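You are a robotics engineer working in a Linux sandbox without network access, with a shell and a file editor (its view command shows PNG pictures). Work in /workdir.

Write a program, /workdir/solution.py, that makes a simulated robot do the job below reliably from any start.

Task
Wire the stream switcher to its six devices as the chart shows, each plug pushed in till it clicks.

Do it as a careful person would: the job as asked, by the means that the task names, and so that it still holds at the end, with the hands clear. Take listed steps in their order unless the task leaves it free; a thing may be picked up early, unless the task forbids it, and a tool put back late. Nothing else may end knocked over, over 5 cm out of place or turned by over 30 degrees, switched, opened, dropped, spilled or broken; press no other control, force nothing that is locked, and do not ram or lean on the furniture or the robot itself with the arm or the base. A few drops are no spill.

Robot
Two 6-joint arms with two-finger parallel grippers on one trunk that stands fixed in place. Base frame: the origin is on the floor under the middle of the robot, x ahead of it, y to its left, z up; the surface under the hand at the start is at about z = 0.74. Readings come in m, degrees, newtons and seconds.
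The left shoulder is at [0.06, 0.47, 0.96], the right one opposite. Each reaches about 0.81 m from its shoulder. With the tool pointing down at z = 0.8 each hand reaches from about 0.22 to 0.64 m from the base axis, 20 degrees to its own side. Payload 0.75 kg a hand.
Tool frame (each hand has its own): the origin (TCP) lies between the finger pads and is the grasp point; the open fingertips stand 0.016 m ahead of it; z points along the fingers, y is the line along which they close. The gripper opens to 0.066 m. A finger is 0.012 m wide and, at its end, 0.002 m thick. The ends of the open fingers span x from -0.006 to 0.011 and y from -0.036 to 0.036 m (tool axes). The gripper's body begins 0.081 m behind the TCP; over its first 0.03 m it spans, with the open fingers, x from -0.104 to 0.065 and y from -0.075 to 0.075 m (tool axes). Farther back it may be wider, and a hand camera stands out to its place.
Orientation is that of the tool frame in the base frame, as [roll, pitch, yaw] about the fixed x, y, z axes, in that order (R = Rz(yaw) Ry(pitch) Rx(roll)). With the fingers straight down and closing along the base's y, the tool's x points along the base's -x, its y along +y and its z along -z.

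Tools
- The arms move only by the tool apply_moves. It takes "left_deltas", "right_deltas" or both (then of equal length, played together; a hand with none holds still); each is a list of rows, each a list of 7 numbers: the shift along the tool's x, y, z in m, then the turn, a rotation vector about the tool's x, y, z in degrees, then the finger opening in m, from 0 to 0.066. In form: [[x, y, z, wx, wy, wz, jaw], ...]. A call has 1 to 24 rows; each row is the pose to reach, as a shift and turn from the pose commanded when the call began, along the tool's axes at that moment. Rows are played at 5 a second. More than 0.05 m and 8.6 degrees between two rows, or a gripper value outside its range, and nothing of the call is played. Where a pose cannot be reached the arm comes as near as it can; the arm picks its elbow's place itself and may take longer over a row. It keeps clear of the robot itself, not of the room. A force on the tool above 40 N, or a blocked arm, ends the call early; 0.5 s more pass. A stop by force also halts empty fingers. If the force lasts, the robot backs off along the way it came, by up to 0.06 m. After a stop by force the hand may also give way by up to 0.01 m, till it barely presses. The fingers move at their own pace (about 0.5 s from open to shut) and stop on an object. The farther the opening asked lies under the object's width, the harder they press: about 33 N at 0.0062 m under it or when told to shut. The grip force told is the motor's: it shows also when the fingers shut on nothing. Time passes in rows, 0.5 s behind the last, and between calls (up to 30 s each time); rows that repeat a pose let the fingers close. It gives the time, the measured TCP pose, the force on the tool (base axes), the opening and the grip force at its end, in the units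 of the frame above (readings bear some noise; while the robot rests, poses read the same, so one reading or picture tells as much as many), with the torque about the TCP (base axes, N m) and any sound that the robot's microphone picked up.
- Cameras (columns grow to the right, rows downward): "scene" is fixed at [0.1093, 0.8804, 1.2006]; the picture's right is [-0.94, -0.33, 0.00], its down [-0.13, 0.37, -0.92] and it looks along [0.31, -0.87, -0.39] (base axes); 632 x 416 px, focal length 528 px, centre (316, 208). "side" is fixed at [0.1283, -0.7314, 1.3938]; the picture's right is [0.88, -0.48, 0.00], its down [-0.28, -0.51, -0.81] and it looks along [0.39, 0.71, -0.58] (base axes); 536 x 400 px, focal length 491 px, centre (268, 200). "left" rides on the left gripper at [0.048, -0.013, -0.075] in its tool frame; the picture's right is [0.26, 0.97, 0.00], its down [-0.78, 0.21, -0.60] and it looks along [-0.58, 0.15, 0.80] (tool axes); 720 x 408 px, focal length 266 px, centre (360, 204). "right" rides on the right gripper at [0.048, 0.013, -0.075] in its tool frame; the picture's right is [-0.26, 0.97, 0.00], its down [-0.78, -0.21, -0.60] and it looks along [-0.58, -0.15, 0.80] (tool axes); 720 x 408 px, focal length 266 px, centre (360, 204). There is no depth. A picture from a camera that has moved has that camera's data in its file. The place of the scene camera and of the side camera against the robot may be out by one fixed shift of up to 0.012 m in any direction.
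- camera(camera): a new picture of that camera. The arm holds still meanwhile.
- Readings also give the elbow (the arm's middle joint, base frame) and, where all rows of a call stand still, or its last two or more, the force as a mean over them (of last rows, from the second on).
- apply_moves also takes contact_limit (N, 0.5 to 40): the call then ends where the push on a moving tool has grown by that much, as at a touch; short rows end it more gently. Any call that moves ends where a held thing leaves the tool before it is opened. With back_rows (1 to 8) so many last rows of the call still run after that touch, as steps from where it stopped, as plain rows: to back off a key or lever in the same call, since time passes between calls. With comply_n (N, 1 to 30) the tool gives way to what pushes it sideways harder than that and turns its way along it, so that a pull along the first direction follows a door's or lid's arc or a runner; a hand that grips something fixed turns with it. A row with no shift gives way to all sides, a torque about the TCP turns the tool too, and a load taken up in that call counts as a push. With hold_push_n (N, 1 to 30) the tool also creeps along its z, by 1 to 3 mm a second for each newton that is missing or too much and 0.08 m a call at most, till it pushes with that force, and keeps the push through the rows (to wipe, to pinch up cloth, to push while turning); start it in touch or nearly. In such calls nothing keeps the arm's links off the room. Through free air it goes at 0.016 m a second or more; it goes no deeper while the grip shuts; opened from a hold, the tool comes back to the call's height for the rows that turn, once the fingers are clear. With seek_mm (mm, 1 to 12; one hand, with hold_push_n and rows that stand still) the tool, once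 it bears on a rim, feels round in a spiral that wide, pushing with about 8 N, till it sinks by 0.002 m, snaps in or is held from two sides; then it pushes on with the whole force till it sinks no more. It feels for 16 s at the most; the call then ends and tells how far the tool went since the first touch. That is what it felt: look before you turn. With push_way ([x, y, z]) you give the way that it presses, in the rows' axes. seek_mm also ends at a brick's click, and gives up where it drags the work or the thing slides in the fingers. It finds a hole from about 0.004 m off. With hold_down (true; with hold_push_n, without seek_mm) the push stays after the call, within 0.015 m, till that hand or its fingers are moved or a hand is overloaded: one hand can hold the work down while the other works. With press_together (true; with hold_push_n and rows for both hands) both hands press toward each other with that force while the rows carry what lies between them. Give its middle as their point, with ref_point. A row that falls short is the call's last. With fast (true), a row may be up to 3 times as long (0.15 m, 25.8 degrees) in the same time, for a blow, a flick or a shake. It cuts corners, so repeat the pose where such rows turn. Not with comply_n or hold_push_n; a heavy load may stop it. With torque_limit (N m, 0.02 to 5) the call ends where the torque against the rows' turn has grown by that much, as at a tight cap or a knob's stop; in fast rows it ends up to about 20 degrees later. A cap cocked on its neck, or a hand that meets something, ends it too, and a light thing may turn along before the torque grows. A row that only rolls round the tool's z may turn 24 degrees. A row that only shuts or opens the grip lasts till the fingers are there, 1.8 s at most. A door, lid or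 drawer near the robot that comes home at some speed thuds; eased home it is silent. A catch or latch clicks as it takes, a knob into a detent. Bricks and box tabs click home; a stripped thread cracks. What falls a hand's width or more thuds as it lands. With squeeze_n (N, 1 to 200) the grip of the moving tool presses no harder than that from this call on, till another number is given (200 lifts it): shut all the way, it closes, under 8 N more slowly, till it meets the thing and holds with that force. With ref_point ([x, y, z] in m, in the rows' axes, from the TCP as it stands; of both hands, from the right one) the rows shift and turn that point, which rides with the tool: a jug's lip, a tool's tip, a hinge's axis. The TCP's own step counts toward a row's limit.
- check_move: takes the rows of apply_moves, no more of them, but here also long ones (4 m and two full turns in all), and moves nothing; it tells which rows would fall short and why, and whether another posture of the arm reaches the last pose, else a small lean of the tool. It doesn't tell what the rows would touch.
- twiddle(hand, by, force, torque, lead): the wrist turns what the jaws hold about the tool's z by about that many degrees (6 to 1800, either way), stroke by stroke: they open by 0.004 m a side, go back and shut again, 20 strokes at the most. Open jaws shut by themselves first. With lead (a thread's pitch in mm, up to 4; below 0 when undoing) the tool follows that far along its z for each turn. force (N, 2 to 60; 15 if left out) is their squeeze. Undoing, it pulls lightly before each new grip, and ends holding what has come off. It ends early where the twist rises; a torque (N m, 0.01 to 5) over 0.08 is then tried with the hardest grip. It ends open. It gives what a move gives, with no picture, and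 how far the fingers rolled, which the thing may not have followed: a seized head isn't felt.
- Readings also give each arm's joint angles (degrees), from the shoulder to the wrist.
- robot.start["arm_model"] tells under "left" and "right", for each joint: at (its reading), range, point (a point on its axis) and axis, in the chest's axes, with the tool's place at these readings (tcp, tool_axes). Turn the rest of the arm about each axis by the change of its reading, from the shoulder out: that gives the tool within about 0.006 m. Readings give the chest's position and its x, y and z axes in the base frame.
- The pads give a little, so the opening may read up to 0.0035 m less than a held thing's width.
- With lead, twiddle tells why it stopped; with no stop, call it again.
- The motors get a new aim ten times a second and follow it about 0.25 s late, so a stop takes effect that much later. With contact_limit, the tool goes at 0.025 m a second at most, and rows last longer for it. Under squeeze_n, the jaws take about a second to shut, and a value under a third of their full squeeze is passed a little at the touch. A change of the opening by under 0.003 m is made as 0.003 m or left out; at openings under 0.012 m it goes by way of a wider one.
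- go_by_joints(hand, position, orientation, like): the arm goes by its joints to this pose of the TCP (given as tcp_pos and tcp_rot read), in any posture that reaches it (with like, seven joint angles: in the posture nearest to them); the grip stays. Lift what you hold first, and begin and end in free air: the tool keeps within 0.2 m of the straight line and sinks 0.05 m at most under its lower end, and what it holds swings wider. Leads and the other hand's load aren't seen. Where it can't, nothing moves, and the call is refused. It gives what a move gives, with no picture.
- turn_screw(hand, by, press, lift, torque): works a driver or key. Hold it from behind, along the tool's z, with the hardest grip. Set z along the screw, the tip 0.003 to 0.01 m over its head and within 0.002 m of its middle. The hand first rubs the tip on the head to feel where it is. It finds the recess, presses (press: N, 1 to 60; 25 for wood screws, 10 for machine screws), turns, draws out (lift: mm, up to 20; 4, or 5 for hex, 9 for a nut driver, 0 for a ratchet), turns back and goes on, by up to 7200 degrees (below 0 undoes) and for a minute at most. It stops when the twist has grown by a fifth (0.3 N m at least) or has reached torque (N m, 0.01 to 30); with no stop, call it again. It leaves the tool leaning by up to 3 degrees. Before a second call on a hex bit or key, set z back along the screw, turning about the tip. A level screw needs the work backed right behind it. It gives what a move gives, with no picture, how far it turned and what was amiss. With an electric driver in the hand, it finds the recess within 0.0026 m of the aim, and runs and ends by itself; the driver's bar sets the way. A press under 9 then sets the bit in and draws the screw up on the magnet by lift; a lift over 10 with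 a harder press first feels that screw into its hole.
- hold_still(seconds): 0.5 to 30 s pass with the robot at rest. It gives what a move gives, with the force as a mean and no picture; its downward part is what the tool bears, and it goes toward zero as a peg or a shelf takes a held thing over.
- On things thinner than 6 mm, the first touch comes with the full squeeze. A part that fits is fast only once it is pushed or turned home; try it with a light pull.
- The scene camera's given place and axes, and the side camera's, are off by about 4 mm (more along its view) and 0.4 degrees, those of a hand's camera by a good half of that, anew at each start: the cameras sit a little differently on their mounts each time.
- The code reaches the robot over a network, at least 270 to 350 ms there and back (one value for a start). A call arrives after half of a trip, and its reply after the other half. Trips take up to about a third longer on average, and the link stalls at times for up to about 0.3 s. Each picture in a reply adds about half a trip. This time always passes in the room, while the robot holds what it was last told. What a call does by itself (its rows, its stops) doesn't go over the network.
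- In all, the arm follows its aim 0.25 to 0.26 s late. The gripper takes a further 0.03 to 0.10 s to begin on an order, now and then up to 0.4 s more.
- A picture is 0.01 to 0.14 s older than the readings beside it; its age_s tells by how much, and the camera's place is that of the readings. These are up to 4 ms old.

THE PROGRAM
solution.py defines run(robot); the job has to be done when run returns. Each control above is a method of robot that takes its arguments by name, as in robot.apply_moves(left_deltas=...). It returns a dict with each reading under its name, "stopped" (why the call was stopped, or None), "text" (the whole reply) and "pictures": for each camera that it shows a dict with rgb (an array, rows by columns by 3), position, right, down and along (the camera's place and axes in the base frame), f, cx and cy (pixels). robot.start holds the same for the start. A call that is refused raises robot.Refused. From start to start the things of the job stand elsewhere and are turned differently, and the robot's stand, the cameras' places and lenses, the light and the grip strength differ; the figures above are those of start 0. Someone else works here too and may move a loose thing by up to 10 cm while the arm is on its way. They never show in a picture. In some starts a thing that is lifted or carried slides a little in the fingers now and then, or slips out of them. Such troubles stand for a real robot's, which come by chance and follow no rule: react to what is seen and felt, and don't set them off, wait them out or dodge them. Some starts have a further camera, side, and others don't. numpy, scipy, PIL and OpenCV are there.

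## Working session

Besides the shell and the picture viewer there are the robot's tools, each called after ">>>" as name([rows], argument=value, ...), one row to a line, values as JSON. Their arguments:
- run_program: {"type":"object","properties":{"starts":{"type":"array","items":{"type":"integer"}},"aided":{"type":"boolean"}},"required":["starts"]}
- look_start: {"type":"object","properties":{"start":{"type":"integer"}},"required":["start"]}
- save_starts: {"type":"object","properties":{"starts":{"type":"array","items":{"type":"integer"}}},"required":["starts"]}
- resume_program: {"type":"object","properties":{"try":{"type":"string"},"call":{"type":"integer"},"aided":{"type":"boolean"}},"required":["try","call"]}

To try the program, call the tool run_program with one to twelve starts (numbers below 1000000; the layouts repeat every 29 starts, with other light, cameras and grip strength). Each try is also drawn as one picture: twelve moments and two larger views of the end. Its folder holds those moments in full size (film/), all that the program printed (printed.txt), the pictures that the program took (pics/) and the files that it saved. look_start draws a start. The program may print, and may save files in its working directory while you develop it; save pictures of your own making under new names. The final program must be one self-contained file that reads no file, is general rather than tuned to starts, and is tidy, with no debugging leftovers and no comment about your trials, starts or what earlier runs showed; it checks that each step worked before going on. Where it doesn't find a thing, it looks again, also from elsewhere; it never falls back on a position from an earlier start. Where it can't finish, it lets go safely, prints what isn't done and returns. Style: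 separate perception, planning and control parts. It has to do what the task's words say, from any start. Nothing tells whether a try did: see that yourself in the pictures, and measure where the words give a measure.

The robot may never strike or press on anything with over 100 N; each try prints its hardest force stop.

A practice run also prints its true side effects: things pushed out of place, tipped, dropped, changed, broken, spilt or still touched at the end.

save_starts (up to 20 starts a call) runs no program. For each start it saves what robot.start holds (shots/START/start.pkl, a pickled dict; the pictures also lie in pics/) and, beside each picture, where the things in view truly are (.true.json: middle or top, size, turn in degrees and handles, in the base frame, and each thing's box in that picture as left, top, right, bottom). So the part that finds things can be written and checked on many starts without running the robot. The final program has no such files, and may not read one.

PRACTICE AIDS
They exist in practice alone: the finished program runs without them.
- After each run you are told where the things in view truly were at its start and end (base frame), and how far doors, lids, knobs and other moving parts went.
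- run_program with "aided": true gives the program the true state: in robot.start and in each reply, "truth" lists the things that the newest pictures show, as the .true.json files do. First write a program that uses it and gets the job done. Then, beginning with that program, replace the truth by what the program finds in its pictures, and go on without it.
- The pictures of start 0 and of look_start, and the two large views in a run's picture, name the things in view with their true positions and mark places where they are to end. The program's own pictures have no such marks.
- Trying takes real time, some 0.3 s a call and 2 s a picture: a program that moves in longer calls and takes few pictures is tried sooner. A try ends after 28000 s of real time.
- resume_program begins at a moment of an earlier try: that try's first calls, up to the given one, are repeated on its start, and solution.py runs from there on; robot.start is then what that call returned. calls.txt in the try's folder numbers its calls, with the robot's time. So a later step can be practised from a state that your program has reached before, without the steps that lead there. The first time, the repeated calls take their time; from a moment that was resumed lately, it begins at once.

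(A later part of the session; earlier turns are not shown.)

```bash
cd /workdir && cat src/p4*.py
```

```text
# ---------------------------------------------------------------- perception: arms and boxes

class Survey:
    """Running estimate of how each arm's readings err and of where the boxes stand.

    For each arm: an offset for every joint, the camera's misplacement on the hand, and a small
    rest that holds only near the present pose. For each box: x, y and heading.
    """

    ARM_SPREAD = np.r_[[1.2 * DEG] * 3, [3 * DEG] * 3, [2.5 * MM] * 3, [0.3 * DEG] * 3,
                       [0.6 * MM] * 3, [0.2 * DEG] * 3]
    UNKNOWN = np.array([0.1, 0.1, 6 * DEG])

    def __init__(self, chains, mounts):
        self.chains, self.mounts = chains, mounts
        self.index = {hand: np.arange(18) + 18 * k for k, hand in enumerate(HANDS)}
        self.index.update({box: np.arange(3) + 36 + 3 * k for k, box in enumerate(BOXES)})
        spread = np.r_[self.ARM_SPREAD, self.ARM_SPREAD, np.tile(self.UNKNOWN, len(BOXES)), 2 * MM]
        self.estimate = Estimate(np.zeros(len(spread)), np.diag(spread ** 2))
        self.known, self.locked, self.filled = [], set(), set()
        self.last_joints = {}

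    def part(self, name, state=None):
        return (self.estimate.value if state is None else state)[self.index[name]]

    def correction(self, hand, joints, state=None):
        """The frames before and behind a read tool pose that make it the true one."""
        state = self.estimate.value if state is None else state
        errors, chain = self.part(hand, state), self.chains[hand]
        before = chain.forward(joints + errors[:6]) @ inverse(chain.forward(joints))
        before[2, 3] += state[-1]
        return before, twist(errors[12:])

    def tool(self, hand, joints, read_pose, state=None):
        before, behind = self.correction(hand, joints, state)
        return before @ read_pose @ behind

    def joints_for(self, hand, goal, near):
        """The joint readings at which the tool truly is at a goal, and by how much they miss it."""
        errors = self.part(hand)
        goal = frame((0, 0, -self.estimate.value[-1])) @ goal @ inverse(twist(errors[12:]))
        joints, miss = self.chains[hand].solve(goal, near + errors[:6])
        return joints - errors[:6], miss

    def mount(self, hand, state=None):
        return twist(self.part(hand, state)[6:12]) @ self.mounts[hand]

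    def tool_in(self, sight, state=None):
        return self.tool(sight.hand, sight.joints, sight.read_pose @ inverse(self.mounts[sight.hand]), state)

    def camera(self, sight, state=None):
        return self.tool_in(sight, state) @ self.mount(sight.hand, state)

    def box(self, box, state=None):
        x, y, heading = self.part(box, state)
        return level((x, y, SOCKET_HEIGHT), heading)

    def socket(self, box, colour):
        return self.box(box) @ frame((0, socket_offsets(box)[colour] * MM, 0))

    def fronts(self, ys):
        """How far ahead the row of boxes begins, at some sideways places."""
        fronts = np.full(np.shape(ys), self.part("switcher")[0] + 0.03)
        for box in self.known:
            x, y, heading = self.part(box)
            beside = abs(ys - y) < PLATE_WIDTH[box] * MM / 2 + 0.012
            fronts = np.where(beside, np.minimum(fronts, x - (ys - y) * heading), fronts)
        return fronts

    def loosened(self, box, spread, pose=None):
        """The estimate with more doubt about a box, which may also be given a new pose."""
        value, doubt = self.estimate.value.copy(), self.estimate.spread.copy()
        doubt[self.index[box], self.index[box]] += np.square(spread)
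        if pose is not None:
            value[self.index[box]] = pose
        return Estimate(value, doubt)

    def filled_mask(self, sight):
        """Mask of the plugs that are in their sockets."""
        pieces = [place(self.socket(box, colour), piece) for box, colour in self.filled
                  for piece in plug_pieces(colour)[:2]]
        return sight.cover(pieces, inverse(self.camera(sight)), 4)

    def begin(self, sight):
        """Mask the fingers in a new picture and let the arm's local error fade with its travel."""
        travel = abs(sight.joints - self.last_joints.get(sight.hand, sight.joints)).max()
        self.last_joints[sight.hand] = sight.joints
        keep, local = np.exp(-0.15 - travel / (25 * DEG)), self.index[sight.hand][12:]
        value, spread = self.estimate
        value[local] *= keep
        spread[local] *= keep
        spread[:, local] *= keep
        spread[local, local] += (1 - keep ** 2) * self.ARM_SPREAD[12:] ** 2
        sight.hidden = sight.cover(finger_pieces(sight.jaw), inverse(self.mount(sight.hand)), 3)

    def fit_fingers(self, sight):
        """Find where the camera sits on its hand from the outline of the open, empty fingers."""
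        pieces = finger_pieces(sight.jaw)

        def edges_of(poses, reach):
            hidden = sight.cover(pieces[2:], poses[0], 8)
            outlines = [sight.outline(piece, poses[0], 5) for piece in pieces[:2]]
            return [join([sight.edges(sight.grey, [part[outline[0][:, 2] > -0.015] for part in outline],
                                      hidden, reach, -1) for outline in outlines])]

        estimate, [(good, expected)] = fit_edges(
            sight, self.estimate, lambda state: [inverse(self.mount(sight.hand, state))], edges_of,
            (16, 10, 6, 3, 2), free=self.index[sight.hand][6:12])
        if good > 0.7 * expected:
            self.estimate = estimate
        return good > 0.7 * expected

    def spots(self, sight):
        """Possible sockets as rows of x, y, area and pixel."""
        spots, camera = sight.dark_spots(), self.camera(sight)
        rays = sight.rays(spots[:, :2]) @ camera[:3, :3].T
        spots, rays = spots[rays[:, 2] < -0.15], rays[rays[:, 2] < -0.15]
        depth = (SOCKET_HEIGHT - camera[2, 3]) / rays[:, 2]
        area = spots[:, 2] * (depth / sight.focal) ** 2 / abs(rays[:, 0])
        return np.c_[camera[:2, 3] + depth[:, None] * rays[:, :2], area, spots[:, :2]]

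    def fit_boxes(self, sight, boxes, prior, reaches, edges_of=None, start=None):
        def poses_of(state):
            world = inverse(self.camera(sight, state))
            return [world @ self.box(box, state) for box in boxes]

        def plate_edges(poses, reach):
            return [box_edges(sight, box, pose, reach) for box, pose in zip(boxes, poses)]

        free = np.r_[np.concatenate([self.index[name] for name in [sight.hand, *boxes]]), -1]
        return fit_edges(sight, prior, poses_of, edges_of or plate_edges, reaches, start, free)

    def lock(self, sight):
        """First fix of an arm, on the switcher's row of sockets."""
        spots = self.spots(sight)
        for pose, pairs in switcher_guesses(spots)[:4]:
            prior = self.estimate if self.known else self.loosened("switcher", np.zeros(3), pose)
            points = np.repeat([(0, socket_offsets("switcher")[colour] * MM, 0) for colour in pairs], 2, 0)
            pixels = np.repeat(spots[list(pairs.values()), 3:], 2, 0)
            marks = Edges(points, pixels, np.tile(np.eye(2), (len(pairs), 1)), len(points))
            rough, _ = self.fit_boxes(sight, ["switcher"], prior, (200, 30, 8), lambda poses, reach: [marks])
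            fine, [(good, expected)] = self.fit_boxes(sight, ["switcher"], prior, (6, 4, 2.5, 2), start=rough.value)
            if good > 70 and good > 0.75 * expected:
                self.estimate, self.known = fine, self.known or ["switcher"]
                self.locked.add(sight.hand)
                return True
        return False

    def tally(self, sight, box, state=None):
        """Edge points found and expected on a box's sockets, on its plate's long edges and on its two ends."""
        pose = inverse(self.camera(sight, state)) @ self.box(box, state)
        (plate, sign), *sockets = box_outlines(sight, box, pose)
        ends = np.trunc(1.001 * plate[0][:, 1] / (PLATE_WIDTH[box] * MM / 2))
        found = [join([sight.edges(sight.grey, outline, sight.hidden, 2, -1) for outline, _ in sockets])]
        found += [sight.edges(sight.grey, [part[ends == end] for part in plate], sight.hidden, 2, sign)
                  for end in (0, 1, -1)]
        return np.array([(sight.agreement(edges, pose), edges.expected) for edges in found]).T

    def share(self, sight, box, state=None):
        """How well a box fits a picture, from 0 to 1; its many long edges do not outweigh the rest."""
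        good, expected = self.tally(sight, box, state)
        weights = np.minimum(expected, (20, 25, 7, 7))
        return weights @ (good / np.maximum(expected, 1)) / max(weights.sum(), 7)

    def update(self, sight):
        """Refine everything from the known boxes in a picture; returns how well each one fits."""
        counts = {box: self.tally(sight, box)[1].sum() for box in self.known}
        boxes = [box for box in self.known if counts[box] >= 8]
        shares = {}
        while boxes:
            estimate, _ = self.fit_boxes(sight, boxes, self.estimate, (6, 3, 2))
            shares.update({box: self.share(sight, box, estimate.value) for box in boxes})
            worst = min(boxes, key=shares.get)
            if shares[worst] > 0.8:
                self.estimate = estimate
                break
            boxes.remove(worst)
        for box in shares:
            if shares[box] < 0.88 and counts[box] >= 20:
                shares[box] = self.refind(sight, box, max(0.9, shares[box] + 0.1)) or shares[box]
        return shares

    def follow(self, sight, box, moves, spread, least=0.55):
        """Find a box that may have made one of some moves (x, y, heading); returns how well it fits, or 0."""
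        best = least, None
        for move in moves:
            prior = self.loosened(box, spread, self.part(box) + move)
            estimate, [(good, _)] = self.fit_boxes(sight, [box], prior, (7, 4, 2.5, 2))
            share = self.share(sight, box, estimate.value) * (good >= 7)
            if share > best[0] + 0.05 * (best[1] is not None):
                best = share, estimate
            if share > 0.95:
                break
        if best[1] is None:
            return 0
        self.estimate = best[1]
        return best[0]

    def refind(self, sight, box, least):
        """Look for a box round its last place, and wherever a dark spot could be one of its open sockets."""
        moves = [(x * MM, y * MM, 0) for x, y in product((0, 9, -9, 18), (0, 5, -5, 11, -11))]
        spots, here = self.spots(sight), self.part(box)
        for colour, offset in socket_offsets(box).items():
            for (x, y, area, *_), heading in product(spots, (here[2], 0, 10 * DEG, -10 * DEG)):
                move = np.r_[place(level((x, y, 0), heading), (0, -offset * MM, 0))[:2], heading] - here
                if ((box, colour) not in self.filled and abs(np.log(area / socket_area(colour))) < 0.6
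                        and abs(move[0]) < 0.09 and abs(move[1]) < 0.035):
                    moves.append(move)
        return self.follow(sight, box, moves, (3 * MM, 3 * MM, 4 * DEG), least)

    def discover(self, sight, boxes):
        """Look for devices by their socket and plate, anywhere along the switcher's row."""
        spots = self.spots(sight)
        for box in boxes:
            colour, = socket_offsets(box)
            row = self.part("switcher")
            taken = [(self.box(other)[1, 3], PLATE_WIDTH[other] * MM / 2) for other in self.known]
            best = 0.8, None
            for x, y, area, *_ in spots:
                if abs(x - row[0]) > 0.13 or abs(np.log(area / socket_area(colour))) > 0.6:
                    continue
                if any(abs(y - middle) < half for middle, half in taken):
                    continue
                estimate, _ = self.fit_boxes(sight, [box], self.loosened(box, self.UNKNOWN, (x, y, 0)), (5, 3, 2))
                good, expected = self.tally(sight, box, estimate.value)[:, :2 if box == "router" else 4]
                best = max(best, ((good / np.maximum(expected, 3)).min(), estimate), key=lambda entry: entry[0])
            if best[1] is not None:
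                self.estimate = best[1]
                self.known.append(box)


def box_outlines(sight, box, pose):
    """Outlines of a box's plate and sockets, each with the sign of its edge."""
    if box == "router":
        rim = sight.outline(section((PLATE_WIDTH[box], ROUTER_FRONT)), pose, 5)
        top = (rim[0][:, 2] > 0) & (abs(rim[0][:, 1]) < 0.45 * PLATE_WIDTH[box] * MM)
        outlines = [([part[top] for part in rim], -1)]
    else:
        outlines = [(sight.outline(section((PLATE_WIDTH[box], PLATE_HEIGHT)), pose, 4), 1)]
    for colour, offset in socket_offsets(box).items():
        outlines.append((sight.outline(section(CHART[colour].socket, -0.3, offset), pose, 2.5), -1))
    return outlines


def box_edges(sight, box, pose, reach):
    return join([sight.edges(sight.grey, outline, sight.hidden, reach, sign)
                 for outline, sign in box_outlines(sight, box, pose)])


def switcher_guesses(spots):
    """Ways in which dark spots could be the switcher's sockets, best first: (pose, spot of each lead)."""
    colours = sorted(CHART, key=lambda colour: CHART[colour].port)
    areas = np.array([socket_area(colour) for colour in colours])
    pitch, guesses = PORT_PITCH * MM, {}
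    for first, second, gap in product(spots, spots, range(2, 6)):
        step = (second[:2] - first[:2]) / gap
        if not (0.7 * pitch < -step[1] < 1.5 * pitch and abs(step[0]) < 0.3 * abs(step[1])):
            continue
        for port in range(6 - gap):
            places = first[:2] + np.outer(np.arange(6) - port, step)
            sizes = np.log(spots[:, 2] / (areas[:, None] * (step @ step) / pitch ** 2))
            match = np.exp(-0.5 * ((length(places[:, None] - spots[:, :2]) / 0.005) ** 2 + (sizes / 0.6) ** 2))
            pairs = {colour: row.argmax() for colour, row in zip(colours, match) if row.max() > 0.2}
            if len(pairs) >= 4:
                pose = np.r_[places.mean(0), np.arctan2(step[0], -step[1])]
                guesses[tuple(pairs.items())] = match.max(1).sum(), pose, pairs
    return [guess[1:] for guess in sorted(guesses.values(), key=lambda guess: -guess[0])]
```

```bash
cd /workdir && cat src/p5*.py src/p6*.py
```

```text
# ---------------------------------------------------------------- perception: plugs
# A plug's state is its shift and turn about the middle of its body, and the blur (pixels) by
# which it looks thicker than it is. Its pose is in the base frame or, while held, in the tool's.

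MIDDLE = frame((-17 * MM, 0, 0))
UNITS = np.array([MM, MM, MM, DEG, DEG, DEG, 1])
GUESSED = UNITS * [8, 8, 2.5, 4, 5, 15, 0.3]
NEW_VIEW = UNITS * [2, 2, 0.8, 1, 1, 3, 0.3]
GRASPED = UNITS * [3, 3, 0.4, 1, 0.8, 5, 0.3]
STEADY = UNITS * [0.3, 0.3, 0.3, 0.7, 0.7, 0.7, 0.12]
SLID = UNITS * [4, 0.7, 3, 2, 6, 2, 0.12]

Plug = namedtuple("Plug", "colour pose doubt blur share seen", defaults=(np.zeros((7, 7)), 0, 0, 0))


def middle_of(plug):
    return (plug.pose @ MIDDLE)[:3, 3]


def tip_of(plug):
    return plug.pose @ frame((CHART[plug.colour].tip[0] * MM, 0, 0))


def lying(colour, x, y, heading):
    return Plug(colour, level((x, y, TABLE + CHART[colour].body[2] * MM / 2), heading))


def plug_edges(sight, tone, hidden, colour, pose, reach):
    body, boot, tip = plug_pieces(colour)
    neck, beyond = sight.outline(boot, pose, 2.5), hidden | sight.cover([body], pose, 2)
    sides = neck[0][:, 0] > boot[:, 0].min() + MM
    edges = [sight.edges(tone, sight.outline(body, pose, 2.5), hidden | sight.cover([boot], pose, 2), reach),
             sight.edges(tone, [part[sides] for part in neck], beyond, reach)]
    if tip_length(colour) > 0.02:
        point = sight.outline(tip, pose, 1)
        end = point[0][:, 0] > tip_length(colour) - 2 * MM
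        edges.append(sight.edges(sight.grey, [part[end] for part in point], beyond, min(reach, 5), 0))
    return join(edges)


def fit_plug(sight, camera, plug, drift, reaches=(8, 5, 3, 2)):
    """Refine a plug that may have drifted by so much; it is given in the same frame as the camera."""
    tone, hidden = sight.tone(plug.colour), sight.hidden | sight.other_leads(plug.colour)
    seen_from = inverse(camera) @ plug.pose @ MIDDLE
    per_pixel = length(seen_from[:3, 3]) / sight.focal / (np.array(CHART[plug.colour].body) * MM / 2)

    def poses_of(state):
        return [seen_from @ twist(state) @ np.diag([*(1 + state[6] * per_pixel), 1]) @ inverse(MIDDLE)]

    prior = Estimate(np.r_[np.zeros(6), plug.blur], plug.doubt + np.diag(drift ** 2))
    (state, doubt), [(good, expected)] = fit_edges(
        sight, prior, poses_of,
        lambda poses, reach: [plug_edges(sight, tone, hidden, plug.colour, poses[0], reach)], reaches)
    pose = seen_from @ twist(state) @ inverse(MIDDLE)
    pixels = sight.outline(plug_pieces(plug.colour)[0], pose)[1]
    seen = sight.shows(pixels, hidden).sum() / max(len(pixels), 1)
    return Plug(plug.colour, camera @ pose, doubt, state[6], good / max(expected, 1), seen)


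class Plan:
    """The table in one picture, as seen from straight above; rows run along x, columns along y."""

    CELL = 1.5 * MM
    CORNER = np.array([0.14, -0.72])
    SHAPE = (320, 960)

    def __init__(self, sight, camera, hidden, fronts):
        cells = self.CORNER + np.moveaxis(np.indices(self.SHAPE), 0, -1) * self.CELL
        points = place(inverse(camera), np.dstack([cells, np.full(self.SHAPE, TABLE + 8 * MM)]))
        self.sight, self.pixels = sight, sight.project(points)
        self.seen = (sight.shows(self.pixels, hidden) & (points[..., 2] > 0.03) & (length(points) < 0.42)
                     & (cells[..., 0] < fronts(cells[0, :, 1])))

    @classmethod
    def cells(cls, points):
        """Columns and rows of points on the table."""
        return ((points[..., :2] - cls.CORNER) / cls.CELL)[..., ::-1] + 0.5

    def likeness(self, colour):
        likeness = sample(self.sight.likeness(colour), self.pixels) * self.seen
        if colour not in HUES:
            grey = sample(self.sight.grey, self.pixels)
            bare = np.float32(likeness > 0.7)
            filled = np.where(bare, grey, cv2.blur(grey * bare, (31, 31)) / (cv2.blur(bare, (31, 31)) + 1e-6))
            ground = cv2.medianBlur(np.uint8(np.clip(filled, 0, 255)), 41)
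            likeness *= np.clip((grey / (ground + 5.0) - 1.08) / 0.17, 0, 1)
        return likeness

    def plug_guesses(self, colour, likeness):
        """Scores and plugs for the thick patches of a colour that have a cord at one end only."""
        size = CHART[colour].body
        thick = cv2.morphologyEx(likeness, cv2.MORPH_OPEN, disc(5))
        along, across = np.meshgrid(np.arange(-size[0] - 24, 14, 1.5), np.arange(-19.5, 20, 1.5))
        body = (along > -size[0]) & (along < 0) & (abs(across) < size[1] / 2)
        cord = (along < -size[0] - 3) & (abs(across) < 3)
        clear = ((abs(across) > size[1] / 2 + 4) & (abs(across) < size[1] / 2 + 9) & (along < 0)
                 | (along > 5) & (abs(across) < size[1] / 2))
        headings = np.arange(-18, 18) * 10 * DEG
        ways = np.c_[np.cos(headings), np.sin(headings)][:, None]
        sides = ways[..., ::-1] * [-1, 1]
        parts = [(image, MM * (ways * along[part, None] + sides * across[part, None]), weight)
                 for image, part, weight in ((thick, body, 1), (likeness, cord, 0.5), (likeness, clear, -1))]
        patches, guesses = cv2.blur(thick, (7, 7)), []
        while patches.max() > 0.35 and len(guesses) < 6:
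            row, column = np.unravel_index(patches.argmax(), self.SHAPE)
            cv2.circle(patches, (int(column), int(row)), 9, 0, -1)
            trials = []
            for ahead, aside in product(range(3, size[0], 3), (-3, 0, 3)):
                fronts = self.CORNER + self.CELL * np.array([row, column]) + MM * (ahead * ways + aside * sides)
                score = sum(weight * sample(image, self.cells(fronts + offsets)).mean(1)
                            for image, offsets, weight in parts)
                trials.append((score.max(), *fronts[score.argmax(), 0], headings[score.argmax()]))
            guesses.append(max(trials))
        return [(score, lying(colour, *spot)) for score, *spot in guesses if score > 0.4]


class Table:
    """What lies on the table: the loose plugs of each lead, the cords, and the plugs in their sockets."""

    def __init__(self, survey):
        self.survey = survey
        self.loose = {colour: [] for colour in CHART}
        self.fresh, self.seated = [], set()
        self.cords = np.zeros(Plan.SHAPE, np.float32)

    def open_sockets(self, colour):
        """The boxes that still want a plug of this lead, from left to right."""
        boxes = [box for box in ("switcher", CHART[colour].device)
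                 if box in self.survey.known and (box, colour) not in self.seated]
        return sorted(boxes, key=lambda box: -self.survey.socket(box, colour)[1, 3])

    def seated_plugs(self):
        return [Plug(colour, self.survey.socket(box, colour)) for box, colour in self.seated]

    def is_fresh(self, plug):
        return any(plug is other for other in self.fresh)

    def forget(self, plug):
        self.loose[plug.colour] = [other for other in self.loose[plug.colour] if other is not plug]

    def update(self, sight):
        """Take in a picture from above."""
        camera = self.survey.camera(sight)

        def cover(plugs, parts=slice(None)):
            pieces = [place(plug.pose, piece) for plug in plugs for piece in plug_pieces(plug.colour)[parts]]
            return sight.cover(pieces, inverse(camera), 3)

        plan = Plan(sight, camera, sight.hidden | cover(self.seated_plugs()), self.survey.fronts)
        cords, shiny = np.zeros_like(self.cords), np.zeros_like(sight.hidden)
        for colour in (*HUES, "white"):
            likeness = plan.likeness(colour)
            wanted = 2 - sum(lead == colour for _, lead in self.seated)
            found = find_plugs(sight, camera, plan, colour, likeness)[:wanted] if wanted else []
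            self.merge(colour, found, plan, wanted)
            shiny |= cover(found, slice(2, 3))
            explained = cover(found) | shiny * (colour == "white")
            cords = np.maximum(cords, likeness * (1 - sample(explained, plan.pixels)))
        self.cords[plan.seen] = cords[plan.seen]

    def merge(self, colour, found, plan, wanted):
        """Put newly found plugs in the place of those that the picture should have shown."""
        kept = []
        for old in self.loose[colour]:
            twin = next((new for new in found if length(middle_of(new) - middle_of(old)) < 0.015), None)
            outline = plan.cells(place(old.pose, plug_pieces(colour)[0]))[None]
            if twin is None and sample(np.float32(plan.seen), outline).mean() < 0.9:
                kept.append(old)
            elif twin is not None and self.is_fresh(old) and merit(old) > merit(twin):
                found = [old if new is twin else new for new in found]
        self.fresh += found
        self.loose[colour] = sorted(found + kept, key=lambda plug: -merit(plug) - 0.2 * self.is_fresh(plug))[:wanted]

    def obstacles(self, plug):
        """Plan of the cords and of all plugs but one."""
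        obstacles = self.cords.copy()
        for other in sum(self.loose.values(), self.seated_plugs()):
            for piece in plug_pieces(other.colour) if other is not plug else ():
                cv2.fillConvexPoly(obstacles, cv2.convexHull(np.int32(Plan.cells(place(other.pose, piece)))), 1.5)
        return obstacles


def merit(plug):
    return plug.share * (0.5 + 0.5 * plug.seen)


def find_plugs(sight, camera, plan, colour, likeness):
    """The plugs of one colour that lie on the table in a picture, the surest first."""
    fits = [(score, fit_plug(sight, camera, guess, GUESSED)) for score, guess in plan.plug_guesses(colour, likeness)]
    plugs = []
    for score, plug in sorted(fits, key=lambda fit: -fit[0] - merit(fit[1])):
        if (plug.share > 0.6 and plug.seen > 0.55 and score + merit(plug) > 1.35
                and all(length(middle_of(plug) - middle_of(other)) > 0.012 for other in plugs)):
            plugs.append(plug)
    return plugs


# ---------------------------------------------------------------- planning

Grip = namedtuple("Grip", "hand lean back")
Task = namedtuple("Task", "plug box")
Route = namedtuple("Route", "grip gap pull spot")

PINCH = MM * np.array([3.5, 0, 11])
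FINGER_END = MM * np.array([8.4, 0, 16.5])
HAND_BODY = np.array(list(product(np.linspace(-0.104, 0.065, 8), (-0.075, 0, 0.075), (-0.081,))))
LEANS = np.arange(10, 47, 3) * DEG
# Distances from a plug's front at which it can be held, with what each costs.
BACKS = {18 * MM: 0, 24 * MM: 0.7, 12 * MM: 1, 28 * MM: 2}
CARRY_HEIGHT = TABLE + 55 * MM
VIEW_HEIGHT = TABLE + 0.17
USUAL_JOINTS = np.radians([0, 20, 70, 0, 60, 0])


def tool_at(x, y, z, lean=0.0, heading=0.0):
    return level((x, y, z), heading) @ leaning(lean)


def grip_pose(colour, grip):
    """The tool in the frame of a plug that it holds, with its fingers ending just over the plug's underside."""
    turn = leaning(grip.lean)
    height = -CHART[colour].body[2] * MM / 2 + 1.5 * MM - place(turn, FINGER_END)[2]
    return frame((-grip.back - place(turn, PINCH)[0], 0, height)) @ turn


def hover_pose(pose, distance):
    return pose @ frame((0, 0, -distance))


def reach_margin(survey, hand, pose):
    """How far the joints are from their limits and the wrist from lying straight; below 0 if out of reach."""
    joints = USUAL_JOINTS.copy()
    joints[0] = np.arctan2(*(pose[:2, 3] - survey.chains[hand].points[0, :2])[::-1])
    joints[5] = joints[0] - np.arctan2(-pose[0, 1], pose[1, 1])
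    joints, miss = survey.joints_for(hand, pose, joints)
    if miss > 0.5 * MM:
        return -1.0
    return min(survey.chains[hand].slack(joints), joints[4] - 9 * DEG)


def is_clear(survey, pose):
    """Whether the hand's body stays over the table, the plugged-in leads and the boxes."""
    points = place(pose, HAND_BODY)
    behind = points[:, 0] - survey.fronts(points[:, 1])
    heights = np.select([behind > 0.025, behind > -0.008, behind > -0.06], [0.13, 0.058, 0.035], 0.015)
    return (points[:, 2] > TABLE + heights).all()


def pose_cost(survey, hand, pose):
    margin = reach_margin(survey, hand, pose) if is_clear(survey, pose) else -1
    return np.inf if margin < 0 else 3 * max(0, 1 - margin / (6 * DEG)) ** 2


def pick_cost(survey, plug, grip):
    pose = plug.pose @ grip_pose(plug.colour, grip)
    cost = pose_cost(survey, grip.hand, pose)
    return cost if np.isinf(cost) else max(cost, pose_cost(survey, grip.hand, hover_pose(pose, 0.05)))


def plugging_costs(survey, box, colour):
    """The grips with which a plug can be pushed home in a box that may yet slide back, with their costs."""
    costs = {}
    for grip in map(Grip._make, product(HANDS, LEANS, BACKS)):
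        home, before, behind = (survey.socket(box, colour) @ frame((x, 0, 0)) @ grip_pose(colour, grip)
                                for x in (0, -0.05, 0.015))
        cost = pose_cost(survey, grip.hand, home)
        if np.isfinite(cost):
            cost += pose_cost(survey, grip.hand, before)
            cost += 2 * np.clip(1 - reach_margin(survey, grip.hand, behind) / (3 * DEG), 0, 3)
            costs[grip] = cost + BACKS[grip.back] + ((grip.lean - 31 * DEG) / (14 * DEG)) ** 2
    return {grip: cost for grip, cost in costs.items() if np.isfinite(cost)}


def taken(obstacles, plug, along, across):
    """What the plan of obstacles holds on a grid in a plug's frame."""
    grid = np.dstack([*np.meshgrid(along, across), np.zeros((len(across), len(along)))])
    return sample(obstacles, Plan.cells(place(plug.pose, grid)))


def finger_room(obstacles, plug, back):
    """The cost of what lies in the fingers' way, and the best gap to leave beside the plug."""
    half, along = CHART[plug.colour].body[1] * MM / 2, np.arange(-12, 7) * MM - back
    options = []
    for gap, cost in ((7 * MM, 0), (4 * MM, 0.3), (2 * MM, 1)):
        strip = half + np.arange(1.5 * MM, gap + 3.5 * MM, MM)
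        options.append((cost + taken(obstacles, plug, along, np.r_[strip, -strip]).sum() / 12, gap))
    return min(options)


def pull_distance(obstacles, plug, back):
    """How far a plug has to be drawn back to come out from under the cords that cross it."""
    along = np.arange(-back, CHART[plug.colour].tip[0] * MM, MM)
    crossed = taken(obstacles, plug, along, np.arange(-3, 4) * MM).mean(0) > 0.4
    return along[-1] - along[crossed][0] + 5 * MM if crossed.sum() > 2 else 0.0


def plan_route(table, task, relay=False):
    """How to take a plug and, if no one grip serves till its socket, where to lay it down on the way."""
    survey, plug = table.survey, task.plug
    obstacles = table.obstacles(plug)
    rooms = {back: finger_room(obstacles, plug, back) for back in BACKS}
    picks = {grip: pick_cost(survey, plug, grip) + rooms[grip.back][0]
             for grip in map(Grip._make, product(HANDS, LEANS, BACKS))}
    picks = {grip: cost for grip, cost in picks.items() if np.isfinite(cost)}
    plugs = plugging_costs(survey, task.box, plug.colour)
    if not picks or not plugs:
        return None
    direct = {grip: picks[grip] + plugs[grip] for grip in picks if grip in plugs}
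    grip, spot = min(direct, key=direct.get, default=None), None
    if relay or grip is None or direct[grip] > min(picks.values()) + min(plugs.values()) + 4:
        grip, spot = plan_relay(table, task, obstacles, picks, plugs) or (grip, None)
    if grip is None:
        return None
    return Route(grip, rooms[grip.back][1], pull_distance(obstacles, plug, grip.back), spot)


def plan_relay(table, task, obstacles, picks, plugs):
    """A grip and a free spot from which the plug can be taken on with a good grip for its socket."""
    survey, colour = table.survey, task.plug.colour
    ends = middle_of(task.plug)[1], survey.socket(task.box, colour)[1, 3]
    size, spots = CHART[colour].body, []
    for y, distance in product(np.arange(min(*ends) - 0.05, max(*ends) + 0.05, 0.012), (0.07, 0.09, 0.11, 0.13, 0.15)):
        spot = lying(colour, survey.fronts(y) - distance, y, 0)
        load = taken(obstacles, spot, np.arange(-size[0] - 6, CHART[colour].tip[0], 2) * MM, np.arange(-16, 17, 2) * MM)
        spots.append((20 * load.mean() + 5 * abs(y - ends[0]) + 8 * abs(distance - 0.09), spot))
    firsts = sorted(picks, key=lambda grip: picks[grip] + BACKS[grip.back] + abs(grip.lean - 31 * DEG))
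    firsts = list({grip[:2]: grip for grip in reversed(firsts)}.values())[::-1]
    seconds = sorted(plugs, key=plugs.get)[:2]
    for _, spot in sorted(spots, key=lambda entry: entry[0]):
        if any(pick_cost(survey, spot, grip) < 0.5 for grip in seconds):
            able = [grip for grip in firsts if pick_cost(survey, spot, grip) < 2]
            if able:
                return min(able, key=lambda grip: picks[grip] + abs(grip.lean - 31 * DEG)), spot
    return None


def open_tasks(table):
    """Each loose plug with the box that it is for; a lead's left plug goes to its left socket."""
    tasks = []
    for colour, plugs in table.loose.items():
        boxes = table.open_sockets(colour)
        if len(plugs) == len(boxes):
            tasks += map(Task, sorted(plugs, key=lambda plug: -middle_of(plug)[1]), boxes)
    return tasks


def task_cost(table, task):
    """How much a task would hinder the others; a lead once begun is finished first."""
    colour, socket = task.plug.colour, table.survey.socket(task.box, task.plug.colour)
    ys = [table.survey.socket(box, colour)[1, 3] for box in ("switcher", CHART[colour].device)]
    cost = -6 * (len(table.loose[colour]) == 1)
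    for other in sum(table.loose.values(), []):
        if other is not task.plug:
            x, y, _ = place(inverse(socket), middle_of(other))
            cost += 2 * (abs(y) < 0.028 and x > -0.12)
            if other.colour == colour:
                cost += 20 * max(0, np.hypot(x, y) - 0.3) + 3 * (y * (middle_of(task.plug)[1] - socket[1, 3]) > 0
                                                                 and abs(y) < abs(middle_of(task.plug)[1] - socket[1, 3]))
            else:
                cost += 0.7 * (min(ys) < middle_of(other)[1] < max(ys))
    return cost


def view_over(survey, hand, x, y, height=VIEW_HEIGHT):
    """A pose in reach from which the hand's camera looks down on a place."""
    x = np.clip(x - 0.05, 0.26, survey.part("switcher")[0] - 0.12)
    while reach_margin(survey, hand, tool_at(x, y, height)) < 3 * DEG and SIDE[hand] * y < 0.3:
        x, y = x - 0.004, y + SIDE[hand] * 0.01
    return tool_at(x, y, height)
```

```bash
cd /workdir && cat src/p7*.py src/p8*.py src/p9*.py
```

```text
# ---------------------------------------------------------------- control: one arm

OPEN = 0.066


class Setback(Exception):
    """A step did not work out; the job goes on from a new look."""


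class Arm:
    """Moves one hand to true poses, making up for its readings' errors and its joints' friction."""

    # A joint sags by so much per metre of lever, and sticks till its aim leads it by so much more.
    SAG = np.array([0, 2.15, 2.15, 3, 3.3, 0]) * DEG
    FRICTION = np.array([0.26, 0.69, 0.5, 0.28, 0.18, 0.42]) * DEG
    STIFFNESS = np.array([72, 140, 220, 70, 45, 10])

    def __init__(self, rig, hand):
        self.rig, self.hand, self.survey = rig, hand, rig.survey
        self.chain = rig.survey.chains[hand]
        self.aim, self.jaw = self.read_pose, self.opening
        self.held = self.grasped = None

    @property
    def joints(self):
        return self.chain.blend(np.radians(self.rig.reply[self.hand + "_joint angles"]), self.read_pose)

    @property
    def read_pose(self):
        return read_pose(self.rig.reply, self.hand)

    @property
    def opening(self):
        return self.rig.reply[self.hand + "_gripper_width"]

    @property
    def force(self):
        return np.array(self.rig.reply[self.hand + "_contact_force"])

    @property
    def pose(self):
        return self.survey.tool(self.hand, self.joints, self.read_pose)

    def joints_for(self, goal, near=None):
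        return self.survey.joints_for(self.hand, goal, self.joints if near is None else near)[0]

    def sag(self, joints):
        return self.SAG * self.chain.jacobian(joints)[1][2]

    def relax(self):
        """Note that a stop has made the motors hold the arm where it is."""
        self.aim = self.chain.forward(self.joints + self.sag(self.joints))

    def play(self, aims, **options):
        """Send poses to the motors, 24 at a time; returns why they were stopped, if they were."""
        for first in range(0, len(aims), 24):
            steps = [untwist(inverse(self.aim) @ aim) for aim in aims[first:first + 24]]
            rows = [[*step[:3], *np.degrees(step[3:]), self.jaw] for step in steps]
            reply = self.rig.call("apply_moves", **{self.hand + "_deltas": np.array(rows).tolist()}, **options)
            self.aim = aims[first:first + 24][-1]
            if reply["stopped"]:
                self.relax()
                return reply["stopped"]
        return None

    def led(self, target, way, lead):
        """The aim that brings the joints to a target when they come to it by a given way."""
        lead = np.where(way > 0.04 * DEG, np.maximum(lead, self.FRICTION), lead)
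        lead = np.where(way < -0.04 * DEG, np.minimum(lead, -self.FRICTION), lead)
        return self.chain.forward(target + self.sag(target) + lead)

    def pressing(self, goal, way, force=np.zeros(3), point=np.zeros(3)):
        """The aim at which the tool, come to a goal along a way, presses with a force at a point of its own."""
        target = self.joints_for(goal)
        turns = target - self.joints_for(frame(-0.01 * way) @ goal, target)
        jacobian = self.chain.jacobian(target)[1]
        torques = jacobian.T @ np.r_[force, np.cross(goal[:3, :3] @ point, force)]
        lead = self.FRICTION * np.tanh(turns / (0.15 * DEG)) + torques / self.STIFFNESS
        return self.chain.forward(target + self.sag(target) + lead)

    def move(self, *goals, pace=0.03, jaw=None):
        """Go along straight lines through true poses."""
        self.jaw = self.jaw if jaw is None else jaw
        joints, aims = self.joints, [self.aim]
        for start, goal in zip([self.pose, *goals], goals):
            joints = self.joints_for(goal, joints)
            way = joints - self.joints_for(toward(goal, start, 0.01), joints)
            aims += between(aims[-1], self.led(joints, way, np.zeros(6)), pace)
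        stop = self.play(aims[1:])
        if stop:
            raise Setback(stop)

    def settle(self, goal, along, tolerances, rounds=4):
        """Nudge the hand till its pinch is at its place for a goal, within tolerances along a frame's axes."""
        for done in range(rounds + 1):
            miss = (place(self.pose, PINCH) - place(goal, PINCH)) @ along[:3, :3]
            if (abs(miss) < tolerances).all() or done == rounds:
                return abs(miss / tolerances).max()
            joints, target = self.joints, self.joints_for(goal)
            lead = self.chain.solve(self.aim, joints)[0] - joints - self.sag(target)
            lead = np.clip(lead, -2.5 * self.FRICTION, 2.5 * self.FRICTION)
            self.play(between(self.aim, self.led(target, target - joints, lead), 0.012))

    def grip(self, jaw):
        self.jaw = jaw
        self.play([self.aim])

    def anchor(self, goal):
        """Go to a true pose in free air by an absolute order, after which the aim is known for sure."""
        target = self.joints_for(goal)
        aim, like = self.chain.forward(target), np.zeros(7)
        like[self.chain.moving] = np.degrees(target)
        angles = Rotation.from_matrix(aim[:3, :3]).as_euler("xyz", degrees=True)
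        try:
            reply = self.rig.call("go_by_joints", hand=self.hand, position=aim[:3, 3].tolist(),
                                  orientation=angles.tolist(), like=like.tolist())
        except self.rig.robot.Refused:
            self.move(goal)
            return
        self.aim = aim
        if reply["stopped"]:
            self.relax()

    def look(self, box=None, shifts=(0,)):
        """Take a picture and let the survey learn from it, first of all about a box that may have been pushed."""
        picture = self.rig.call("camera", camera=self.hand)["pictures"][self.hand]
        sight, survey = Sight(self.hand, picture, self.joints, self.opening), self.survey
        survey.begin(sight)
        fingers = sight.hidden
        if self.held:
            self.held = self.refit_held(sight)
            pose = inverse(survey.mount(self.hand)) @ self.held.pose
            sight.hidden = fingers | sight.cover(plug_pieces(self.held.colour), pose, 4)
        sight.hidden = sight.hidden | sight.other_leads(None)
        if box:
            sight.fits = {box: survey.follow(sight, box, shifts)}
        else:
            sight.fits = survey.update(sight) if self.hand in survey.locked else {}
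        sight.hidden = fingers
        return sight

    def refit_held(self, sight):
        """The held plug as it was grasped, unless the picture shows that it has slid since."""
        mount = self.survey.mount(self.hand)
        steady = fit_plug(sight, mount, self.grasped, STEADY, (4, 3, 2))
        shift = length(middle_of(steady) - middle_of(self.grasped))
        if steady.share > 0.8 * self.grasped.share and shift < 0.7 * MM:
            return steady
        self.grasped = max(steady, fit_plug(sight, mount, self.grasped, SLID, (7, 4, 3, 2)),
                           fit_plug(sight, mount, self.grasped, SLID, (22, 14, 8, 4, 3, 2)),
                           key=lambda plug: plug.share)
        return self.grasped


class Rig:
    """The robot, its newest readings, what it has heard and what is known of the room."""

    def __init__(self, robot):
        self.robot, self.reply = robot, robot.start
        start = robot.start
        mounts = {hand: inverse(read_pose(start, hand)) @ Sight(hand, start["pictures"][hand], None, 0).read_pose
                  for hand in HANDS}
        self.survey = Survey({hand: Chain(start, hand) for hand in HANDS}, mounts)
        self.arms = {hand: Arm(self, hand) for hand in HANDS}
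        self.sounds = []

    def call(self, control, **arguments):
        reply = getattr(self.robot, control)(**arguments)
        if "left_tcp_pos" in reply:
            self.reply = reply
        self.sounds += [sound for sound in ("snap", "click", "pop") if sound in str(reply.get("heard"))]
        return reply


def read_pose(reply, hand):
    turn = Rotation.from_euler("xyz", reply[hand + "_tcp_rot"], degrees=True)
    return frame(reply[hand + "_tcp_pos"], turn.as_rotvec())


# ---------------------------------------------------------------- control: handling a plug

def resting(plug):
    """A plug set flat on the table, if that is how it seems to lie; else only freed of its roll."""
    flat = lying(plug.colour, *plug.pose[:2, 3], heading_of(plug.pose))
    if middle_of(plug)[2] - middle_of(flat)[2] < 2 * MM:
        return flat, GRASPED
    return flat._replace(pose=raised(flat.pose, middle_of(plug)[2] - middle_of(flat)[2])), GRASPED + SLID / 2


def sight_plug(arm, plug):
    """A closer look at a plug that lies before the fingers."""
    sight = arm.look()
    camera = arm.survey.camera(sight)
    seen = fit_plug(sight, camera, plug._replace(blur=0), NEW_VIEW)
    if seen.share < 0.8:
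        seen = max(seen, fit_plug(sight, camera, plug._replace(blur=0), GUESSED, (16, 10, 6, 3, 2)), key=merit)
    if seen.share < 0.55 or seen.seen < 0.3 or abs(untwist(inverse(plug.pose) @ seen.pose)[5]) > 25 * DEG:
        raise Setback("the plug is not where it was seen")
    return seen


def check_grip(arm, colour):
    if not -3.5 * MM < arm.opening - CHART[colour].body[1] * MM < 1.5 * MM:
        raise Setback("the fingers do not hold the plug by its sides")


def pick(arm, plug, route):
    """Take a plug from the table and lift it."""
    colour, hold = plug.colour, grip_pose(plug.colour, route.grip)
    across = np.clip(route.gap - MM, MM, 2 * MM)
    arm.move(raised(hover_pose(resting(plug)[0].pose @ hold, 0.045), 0.015),
             jaw=CHART[colour].body[1] * MM + 2 * max(route.gap, 7 * MM))
    plug = sight_plug(arm, plug)
    arm.move(hover_pose(resting(plug)[0].pose @ hold, 0.02), pace=0.015, jaw=CHART[colour].body[1] * MM + 2 * route.gap)
    flat, drift = resting(sight_plug(arm, plug))
    arm.settle(hover_pose(flat.pose @ hold, 0.016), flat.pose, [4 * MM, across, 5 * MM])
    if arm.settle(flat.pose @ hold, flat.pose, [2.5 * MM, across, 1.2 * MM]) > 3:
        raise Setback("something keeps the fingers from the plug")
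    arm.grip(0.0)
    check_grip(arm, colour)
    sight = arm.look()
    guess = flat._replace(pose=inverse(arm.survey.tool_in(sight)) @ flat.pose)
    held = fit_plug(sight, arm.survey.mount(arm.hand), guess, drift, (10, 6, 4, 3, 2))
    if held.share < 0.5:
        raise Setback("the plug cannot be made out in the fingers")
    arm.held = arm.grasped = held
    drawn = arm.pose @ frame(-route.pull * held.pose[:3, 0])
    arm.move(raised(arm.pose, 3 * MM), raised(drawn, 3 * MM), raised(drawn, CARRY_HEIGHT - flat.pose[2, 3]), pace=0.012)
    check_grip(arm, colour)


def carry(arm, goal):
    """Bring the held plug over a pose, at carrying height and well in front of the boxes."""
    start, held = arm.pose @ arm.held.pose, arm.held
    front = arm.survey.fronts(np.linspace(start[1, 3], goal[1, 3], 20)).min() - CHART[held.colour].tip[0] * MM - 0.025
    poses = [level((min(pose[0, 3], front), pose[1, 3], CARRY_HEIGHT), heading_of(pose)) for pose in (start, goal)]
    arm.move(*[pose @ inverse(held.pose) for pose in poses], pace=0.02)
    check_grip(arm, held.colour)


def lay_down(arm, spot):
    carry(arm, spot.pose)
    arm.look()
    goal = spot.pose @ inverse(arm.held.pose)
    arm.move(raised(goal, 0.012), pace=0.015)
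    arm.settle(raised(goal, MM), spot.pose, [5 * MM, 5 * MM, 1.5 * MM], 2)


def let_go(arm):
    """Open the fingers a little, draw them back along their length and rise clear of everything."""
    if arm.jaw == 0:
        arm.grip(min(OPEN, max(arm.opening, 0.012) + 0.012))
    arm.held = None
    if arm.pose[2, 3] < TABLE + 0.13:
        arm.play(between(arm.aim, hover_pose(arm.aim, 0.04), 0.012))
        arm.jaw = OPEN
        arm.play(between(arm.aim, raised(arm.aim, TABLE + 0.15 - arm.pose[2, 3]), 0.03))


class Plugging:
    """Guides the held plug into a socket and pushes it home."""

    SIDEWAYS = np.array([0, 1, 1, 0.6, 0.6, 0.6])
    # Heights (mm) tried in turn, since the tip's height is the least sure of all.
    HEIGHTS = (0, 0, 0.9, -0.9, 0, 1.7, -1.7, 0.5, -0.5, 2.5)

    def __init__(self, arm, box):
        self.arm, self.box, self.colour = arm, box, arm.held.colour
        self.bias = np.zeros(6)

    @property
    def socket(self):
        return self.arm.survey.socket(self.box, self.colour)

    @property
    def offset(self):
        """The plug's tip in the socket's frame."""
        return untwist(inverse(self.socket) @ self.arm.pose @ tip_of(self.arm.held))

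    def tool_for(self, offset):
        return self.socket @ twist(offset) @ inverse(tip_of(self.arm.held))

    def aim(self, offset, force=(0, 0, 0), way=1):
        axes = self.socket[:3, :3]
        return self.arm.pressing(self.tool_for(offset + self.bias), way * axes[:, 0], axes @ force,
                                 self.arm.held.pose[:3, 3])

    def watch(self, pushed=0.0):
        """Look at the plug and at the box, which may have been pushed back so far; tells if the box was seen."""
        check_grip(self.arm, self.colour)
        sight = self.arm.look(self.box, np.linspace(0, pushed, 1 + int(np.ceil(pushed / (3 * MM)))))
        if self.arm.held.share < 0.4:
            raise Setback("the plug cannot be made out in the fingers")
        return sight.fits[self.box] > 0

    def stand_off(self, pushed):
        """Hold the plug back, up and aside, where the camera sees the socket well."""
        for aside in (12, -12):
            self.arm.move(self.tool_for(MM * np.array([-25, SIDE[self.arm.hand] * aside, 18, 0, 0, 0])), pace=0.02)
            if self.watch(pushed):
                break
            pushed = 0.024
        else:
            raise Setback("the socket is not where it was seen")
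        home = self.tool_for([CHART[self.colour].tip[0] * MM, 0, 0, 0, 0, 0])
        if reach_margin(self.arm.survey, self.arm.hand, home) < -2 * DEG or not is_clear(self.arm.survey, raised(home, 0.005)):
            raise Setback("the plug cannot be pushed home with this grip")

    def line_up(self, wanted):
        """Come straight at the socket and stop just before it, till the tip is where it is wanted."""
        arm = self.arm
        for done, gain in enumerate((0.8, 0.6, 0.5, 0.4, 0.4)):
            back, near = self.aim(wanted - [12 * MM, 0, 0, 0, 0, 0], way=-1), self.aim(wanted - [3.5 * MM, 0, 0, 0, 0, 0])
            arm.play(between(arm.aim, back, 0.008) + between(back, near, 0.004) + [near])
            if done == 0:
                self.watch()
            miss = self.offset - wanted
            self.bias -= gain * miss * self.SIDEWAYS
            if length(miss[1:3]) < 1.0 * MM and length(miss[3:]) < 1.2 * DEG:
                break

    def push(self, wanted):
        """Push ever harder along the socket's axis; tells whether the plug snapped home."""
        arm, sounds = self.arm, len(self.arm.rig.sounds)
        free, force, unseen, inside, strained = arm.force, np.zeros(3), 0.0, False, 0
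        depth = 2 * MM
        for step in range(70):
            before, reading = arm.pose[:3, 3], length(arm.force)
            goal = self.aim(np.r_[depth, wanted[1:]], force)
            sway = [goal @ frame(turn=turn) for turn in DEG * np.array([(0, 0, 1), (1, 0, 0), (0, 0, -1), (-1, 0, 0)])]
            stop = arm.play(between(arm.aim, goal, 0.0015 if step == 0 else 0.006) + (sway + [goal]) * bool(strained))
            gone = (arm.pose[:3, 3] - before) @ self.socket[:3, 0]
            unseen += max(gone, 0)
            if not stop and reading > 25 and length(arm.force) < 0.3 * reading:
                arm.relax()
                stop = True
            if stop or {"snap", "click"} & set(arm.rig.sounds[sounds:]):
                break
            check_grip(arm, self.colour)
            if unseen > (6 if inside else 1) * MM or (force[0] > 9 and not inside):
                if self.watch(unseen):
                    unseen = 0.0
                if {"snap", "click"} & set(arm.rig.sounds[sounds:]):
                    break
            offset = self.offset
            note("push", step, force, self.socket[:3, :3].T @ (free - arm.force), offset, inside, unseen)
            inside = inside or offset[0] - unseen > 3 * MM
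            if not inside and (force[0] > 9 or length(offset[1:3] - wanted[1:3]) > 2.2 * MM):
                break
            depth = offset[0] + (2 if gone > MM and force[0] < 5 else 1) * MM
            if inside:
                wanted = offset * [0, 1, 1, 0, 0, 0.5]
            force[1:] -= 0.4 * (self.socket[:3, :3].T @ (free - arm.force))[1:] * [1, 0.5] * (force[0] > 3)
            force[1:] = np.clip(force[1:], -0.4 * force[0], 0.4 * force[0])
            if gone < 0.8 * MM and length(arm.force) > 35:
                strained += 1
            elif gone < 0.8 * MM:
                force[0] += 2
            if strained > 4 or force[0] > 40:
                break
        self.ease()
        self.unseen = unseen
        return bool({"snap", "click"} & set(arm.rig.sounds[sounds:]))

    def ease(self):
        """Take the push off without drawing the plug back."""
        arm = self.arm
        if length(arm.force) > 8:
            axis = self.socket[:3, 0]
            arm.play(between(arm.aim, arm.pressing(arm.pose, axis * 0.01, axis), 0.02))

    def run(self):
        carry(self.arm, self.socket @ frame((-CHART[self.colour].tip[0] * MM - 0.025, 0, 0)))
        self.arm.look()
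        self.stand_off(0.0)
        for height in self.HEIGHTS:
            wanted = np.array([0, 0, height * MM, 0, 0, 0])
            self.line_up(wanted)
            note("lined", height, self.offset)
            if self.push(wanted):
                return
            self.arm.play(between(self.arm.aim, self.aim(self.offset * [0, 1, 1, 0, 0, 0] - [12 * MM, 0, 0, 0, 0, 0], way=-1), 0.005))
            if self.unseen > 2 * MM:
                self.stand_off(self.unseen)
        raise Setback("the plug does not go in")


# ---------------------------------------------------------------- the job

class Job:
    """Surveys the boxes, then plugs in one plug after another."""

    # Views of the row of boxes: sideways place, height over the table, lean and heading (degrees).
    ROW_VIEWS = ((0.10, 0.16, 20, 0), (0.21, 0.16, 20, 0), (0.33, 0.16, 12, 0), (0.22, 0.12, 30, -15),
                 (0.12, 0.11, 38, 10))
    MORE_ROW_VIEWS = ((0.44, 0.15, 8, 0), (0.27, 0.13, 20, 0), (0.38, 0.13, 10, -10), (0.05, 0.13, 35, 0))

    def __init__(self, robot):
        self.rig = Rig(robot)
        self.survey, self.table = self.rig.survey, Table(self.rig.survey)
        self.busy = None
        self.setbacks = Counter()

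    def park(self, hand):
        self.rig.arms[hand].anchor(tool_at(0.30, SIDE[hand] * 0.33, TABLE + 0.24))

    def arm(self, hand):
        """One arm to work with; the other gets out of its way."""
        if self.busy not in (None, hand):
            self.park(self.busy)
        self.busy = hand
        return self.rig.arms[hand]

    def view_row(self, hand, views):
        arm, survey = self.arm(hand), self.survey
        for y, height, lean, heading in views:
            x = min(0.46, survey.part("switcher")[0] - 0.07) if survey.known else 0.45
            arm.move(tool_at(x, SIDE[hand] * y, TABLE + height, lean * DEG, SIDE[hand] * heading * DEG), jaw=0.0)
            sight = arm.look()
            if hand in survey.locked or survey.lock(sight):
                survey.discover(sight, [box for box in BOXES if box not in survey.known])
        arm.move(raised(arm.pose, 0.04), jaw=OPEN)

    def view_table(self, x, y, hand=None, height=VIEW_HEIGHT):
        arm = self.arm(hand or (self.busy if abs(y) < 0.03 else "left" if y > 0 else "right"))
        arm.anchor(view_over(self.survey, arm.hand, x, y, height))
        self.table.update(arm.look())

    def sweep(self, hand, distance=0.09, offset=0.0):
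        x, y, _ = self.survey.part("switcher")
        for aside in np.arange(0.06 + offset, SIDE[hand] * y + 0.46, 0.15):
            self.view_table(x - distance, SIDE[hand] * aside, hand)

    def look_round(self):
        for hand, arm in self.rig.arms.items():
            self.park(hand)
            self.survey.fit_fingers(arm.look())
        for hand in HANDS:
            self.view_row(hand, self.ROW_VIEWS)
            if hand not in self.survey.locked:
                self.view_row(hand, self.MORE_ROW_VIEWS)
            if hand in self.survey.locked:
                self.sweep(hand)
        for hand in reversed(HANDS):
            if len(self.survey.known) < len(BOXES):
                self.view_row(hand, self.MORE_ROW_VIEWS)

    def transfer(self, task):
        plug, socket = task.plug, (task.box, task.plug.colour)
        route = plan_route(self.table, task)
        note("route", socket, plug, route)
        if route is None:
            self.setbacks[socket] += 1
            return
        if route.grip.hand != self.busy:
            self.arm(route.grip.hand).anchor(view_over(self.survey, route.grip.hand, *middle_of(plug)[:2]))
        arm = self.arm(route.grip.hand)
        self.table.fresh = []
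        try:
            pick(arm, plug, route)
            self.table.forget(plug)
            if route.spot:
                lay_down(arm, route.spot)
                self.table.loose[plug.colour].append(route.spot)
                self.setbacks[socket] += 0.3
            else:
                Plugging(arm, task.box).run()
                self.table.seated.add(socket)
        except Setback as setback:
            note("setback", socket, setback)
            self.setbacks[socket] += 1
            if arm.held and arm.opening > 0.008:
                here = arm.pose @ arm.held.pose
                spot = lying(plug.colour, min(here[0, 3], self.survey.fronts(here[1, 3]) - 0.09), here[1, 3], 0)
                lay_down(arm, spot)
                self.table.loose[plug.colour].append(spot)
        let_go(arm)

    def run(self):
        self.look_round()
        searches = 0
        for _ in range(150):
            if len(self.table.seated) == 2 * len(CHART) or searches > 4:
                break
            tasks = [task for task in open_tasks(self.table) if self.setbacks[task.box, task.plug.colour] < 4]
            note("tasks", self.table, tasks)
            task = min(tasks, default=None,
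                       key=lambda task: task_cost(self.table, task) + 4 * int(self.setbacks[task.box, task.plug.colour]))
            if task is None:
                for hand in (self.busy, *set(HANDS) - {self.busy}):
                    self.sweep(hand, 0.09 + 0.07 * (searches % 2), 0.04 * searches % 0.12)
                searches += 1
            elif self.table.is_fresh(task.plug):
                self.transfer(task)
            else:
                self.view_table(*middle_of(task.plug)[:2])
                if not self.table.is_fresh(task.plug):
                    self.table.forget(task.plug)
        for hand in HANDS:
            self.park(hand)
        for colour, lead in CHART.items():
            for box in ("switcher", lead.device):
                if (box, colour) not in self.table.seated:
                    print(f"Not done: the {colour} lead is not plugged into the {box}.")


def run(robot):
    Job(robot).run()
```

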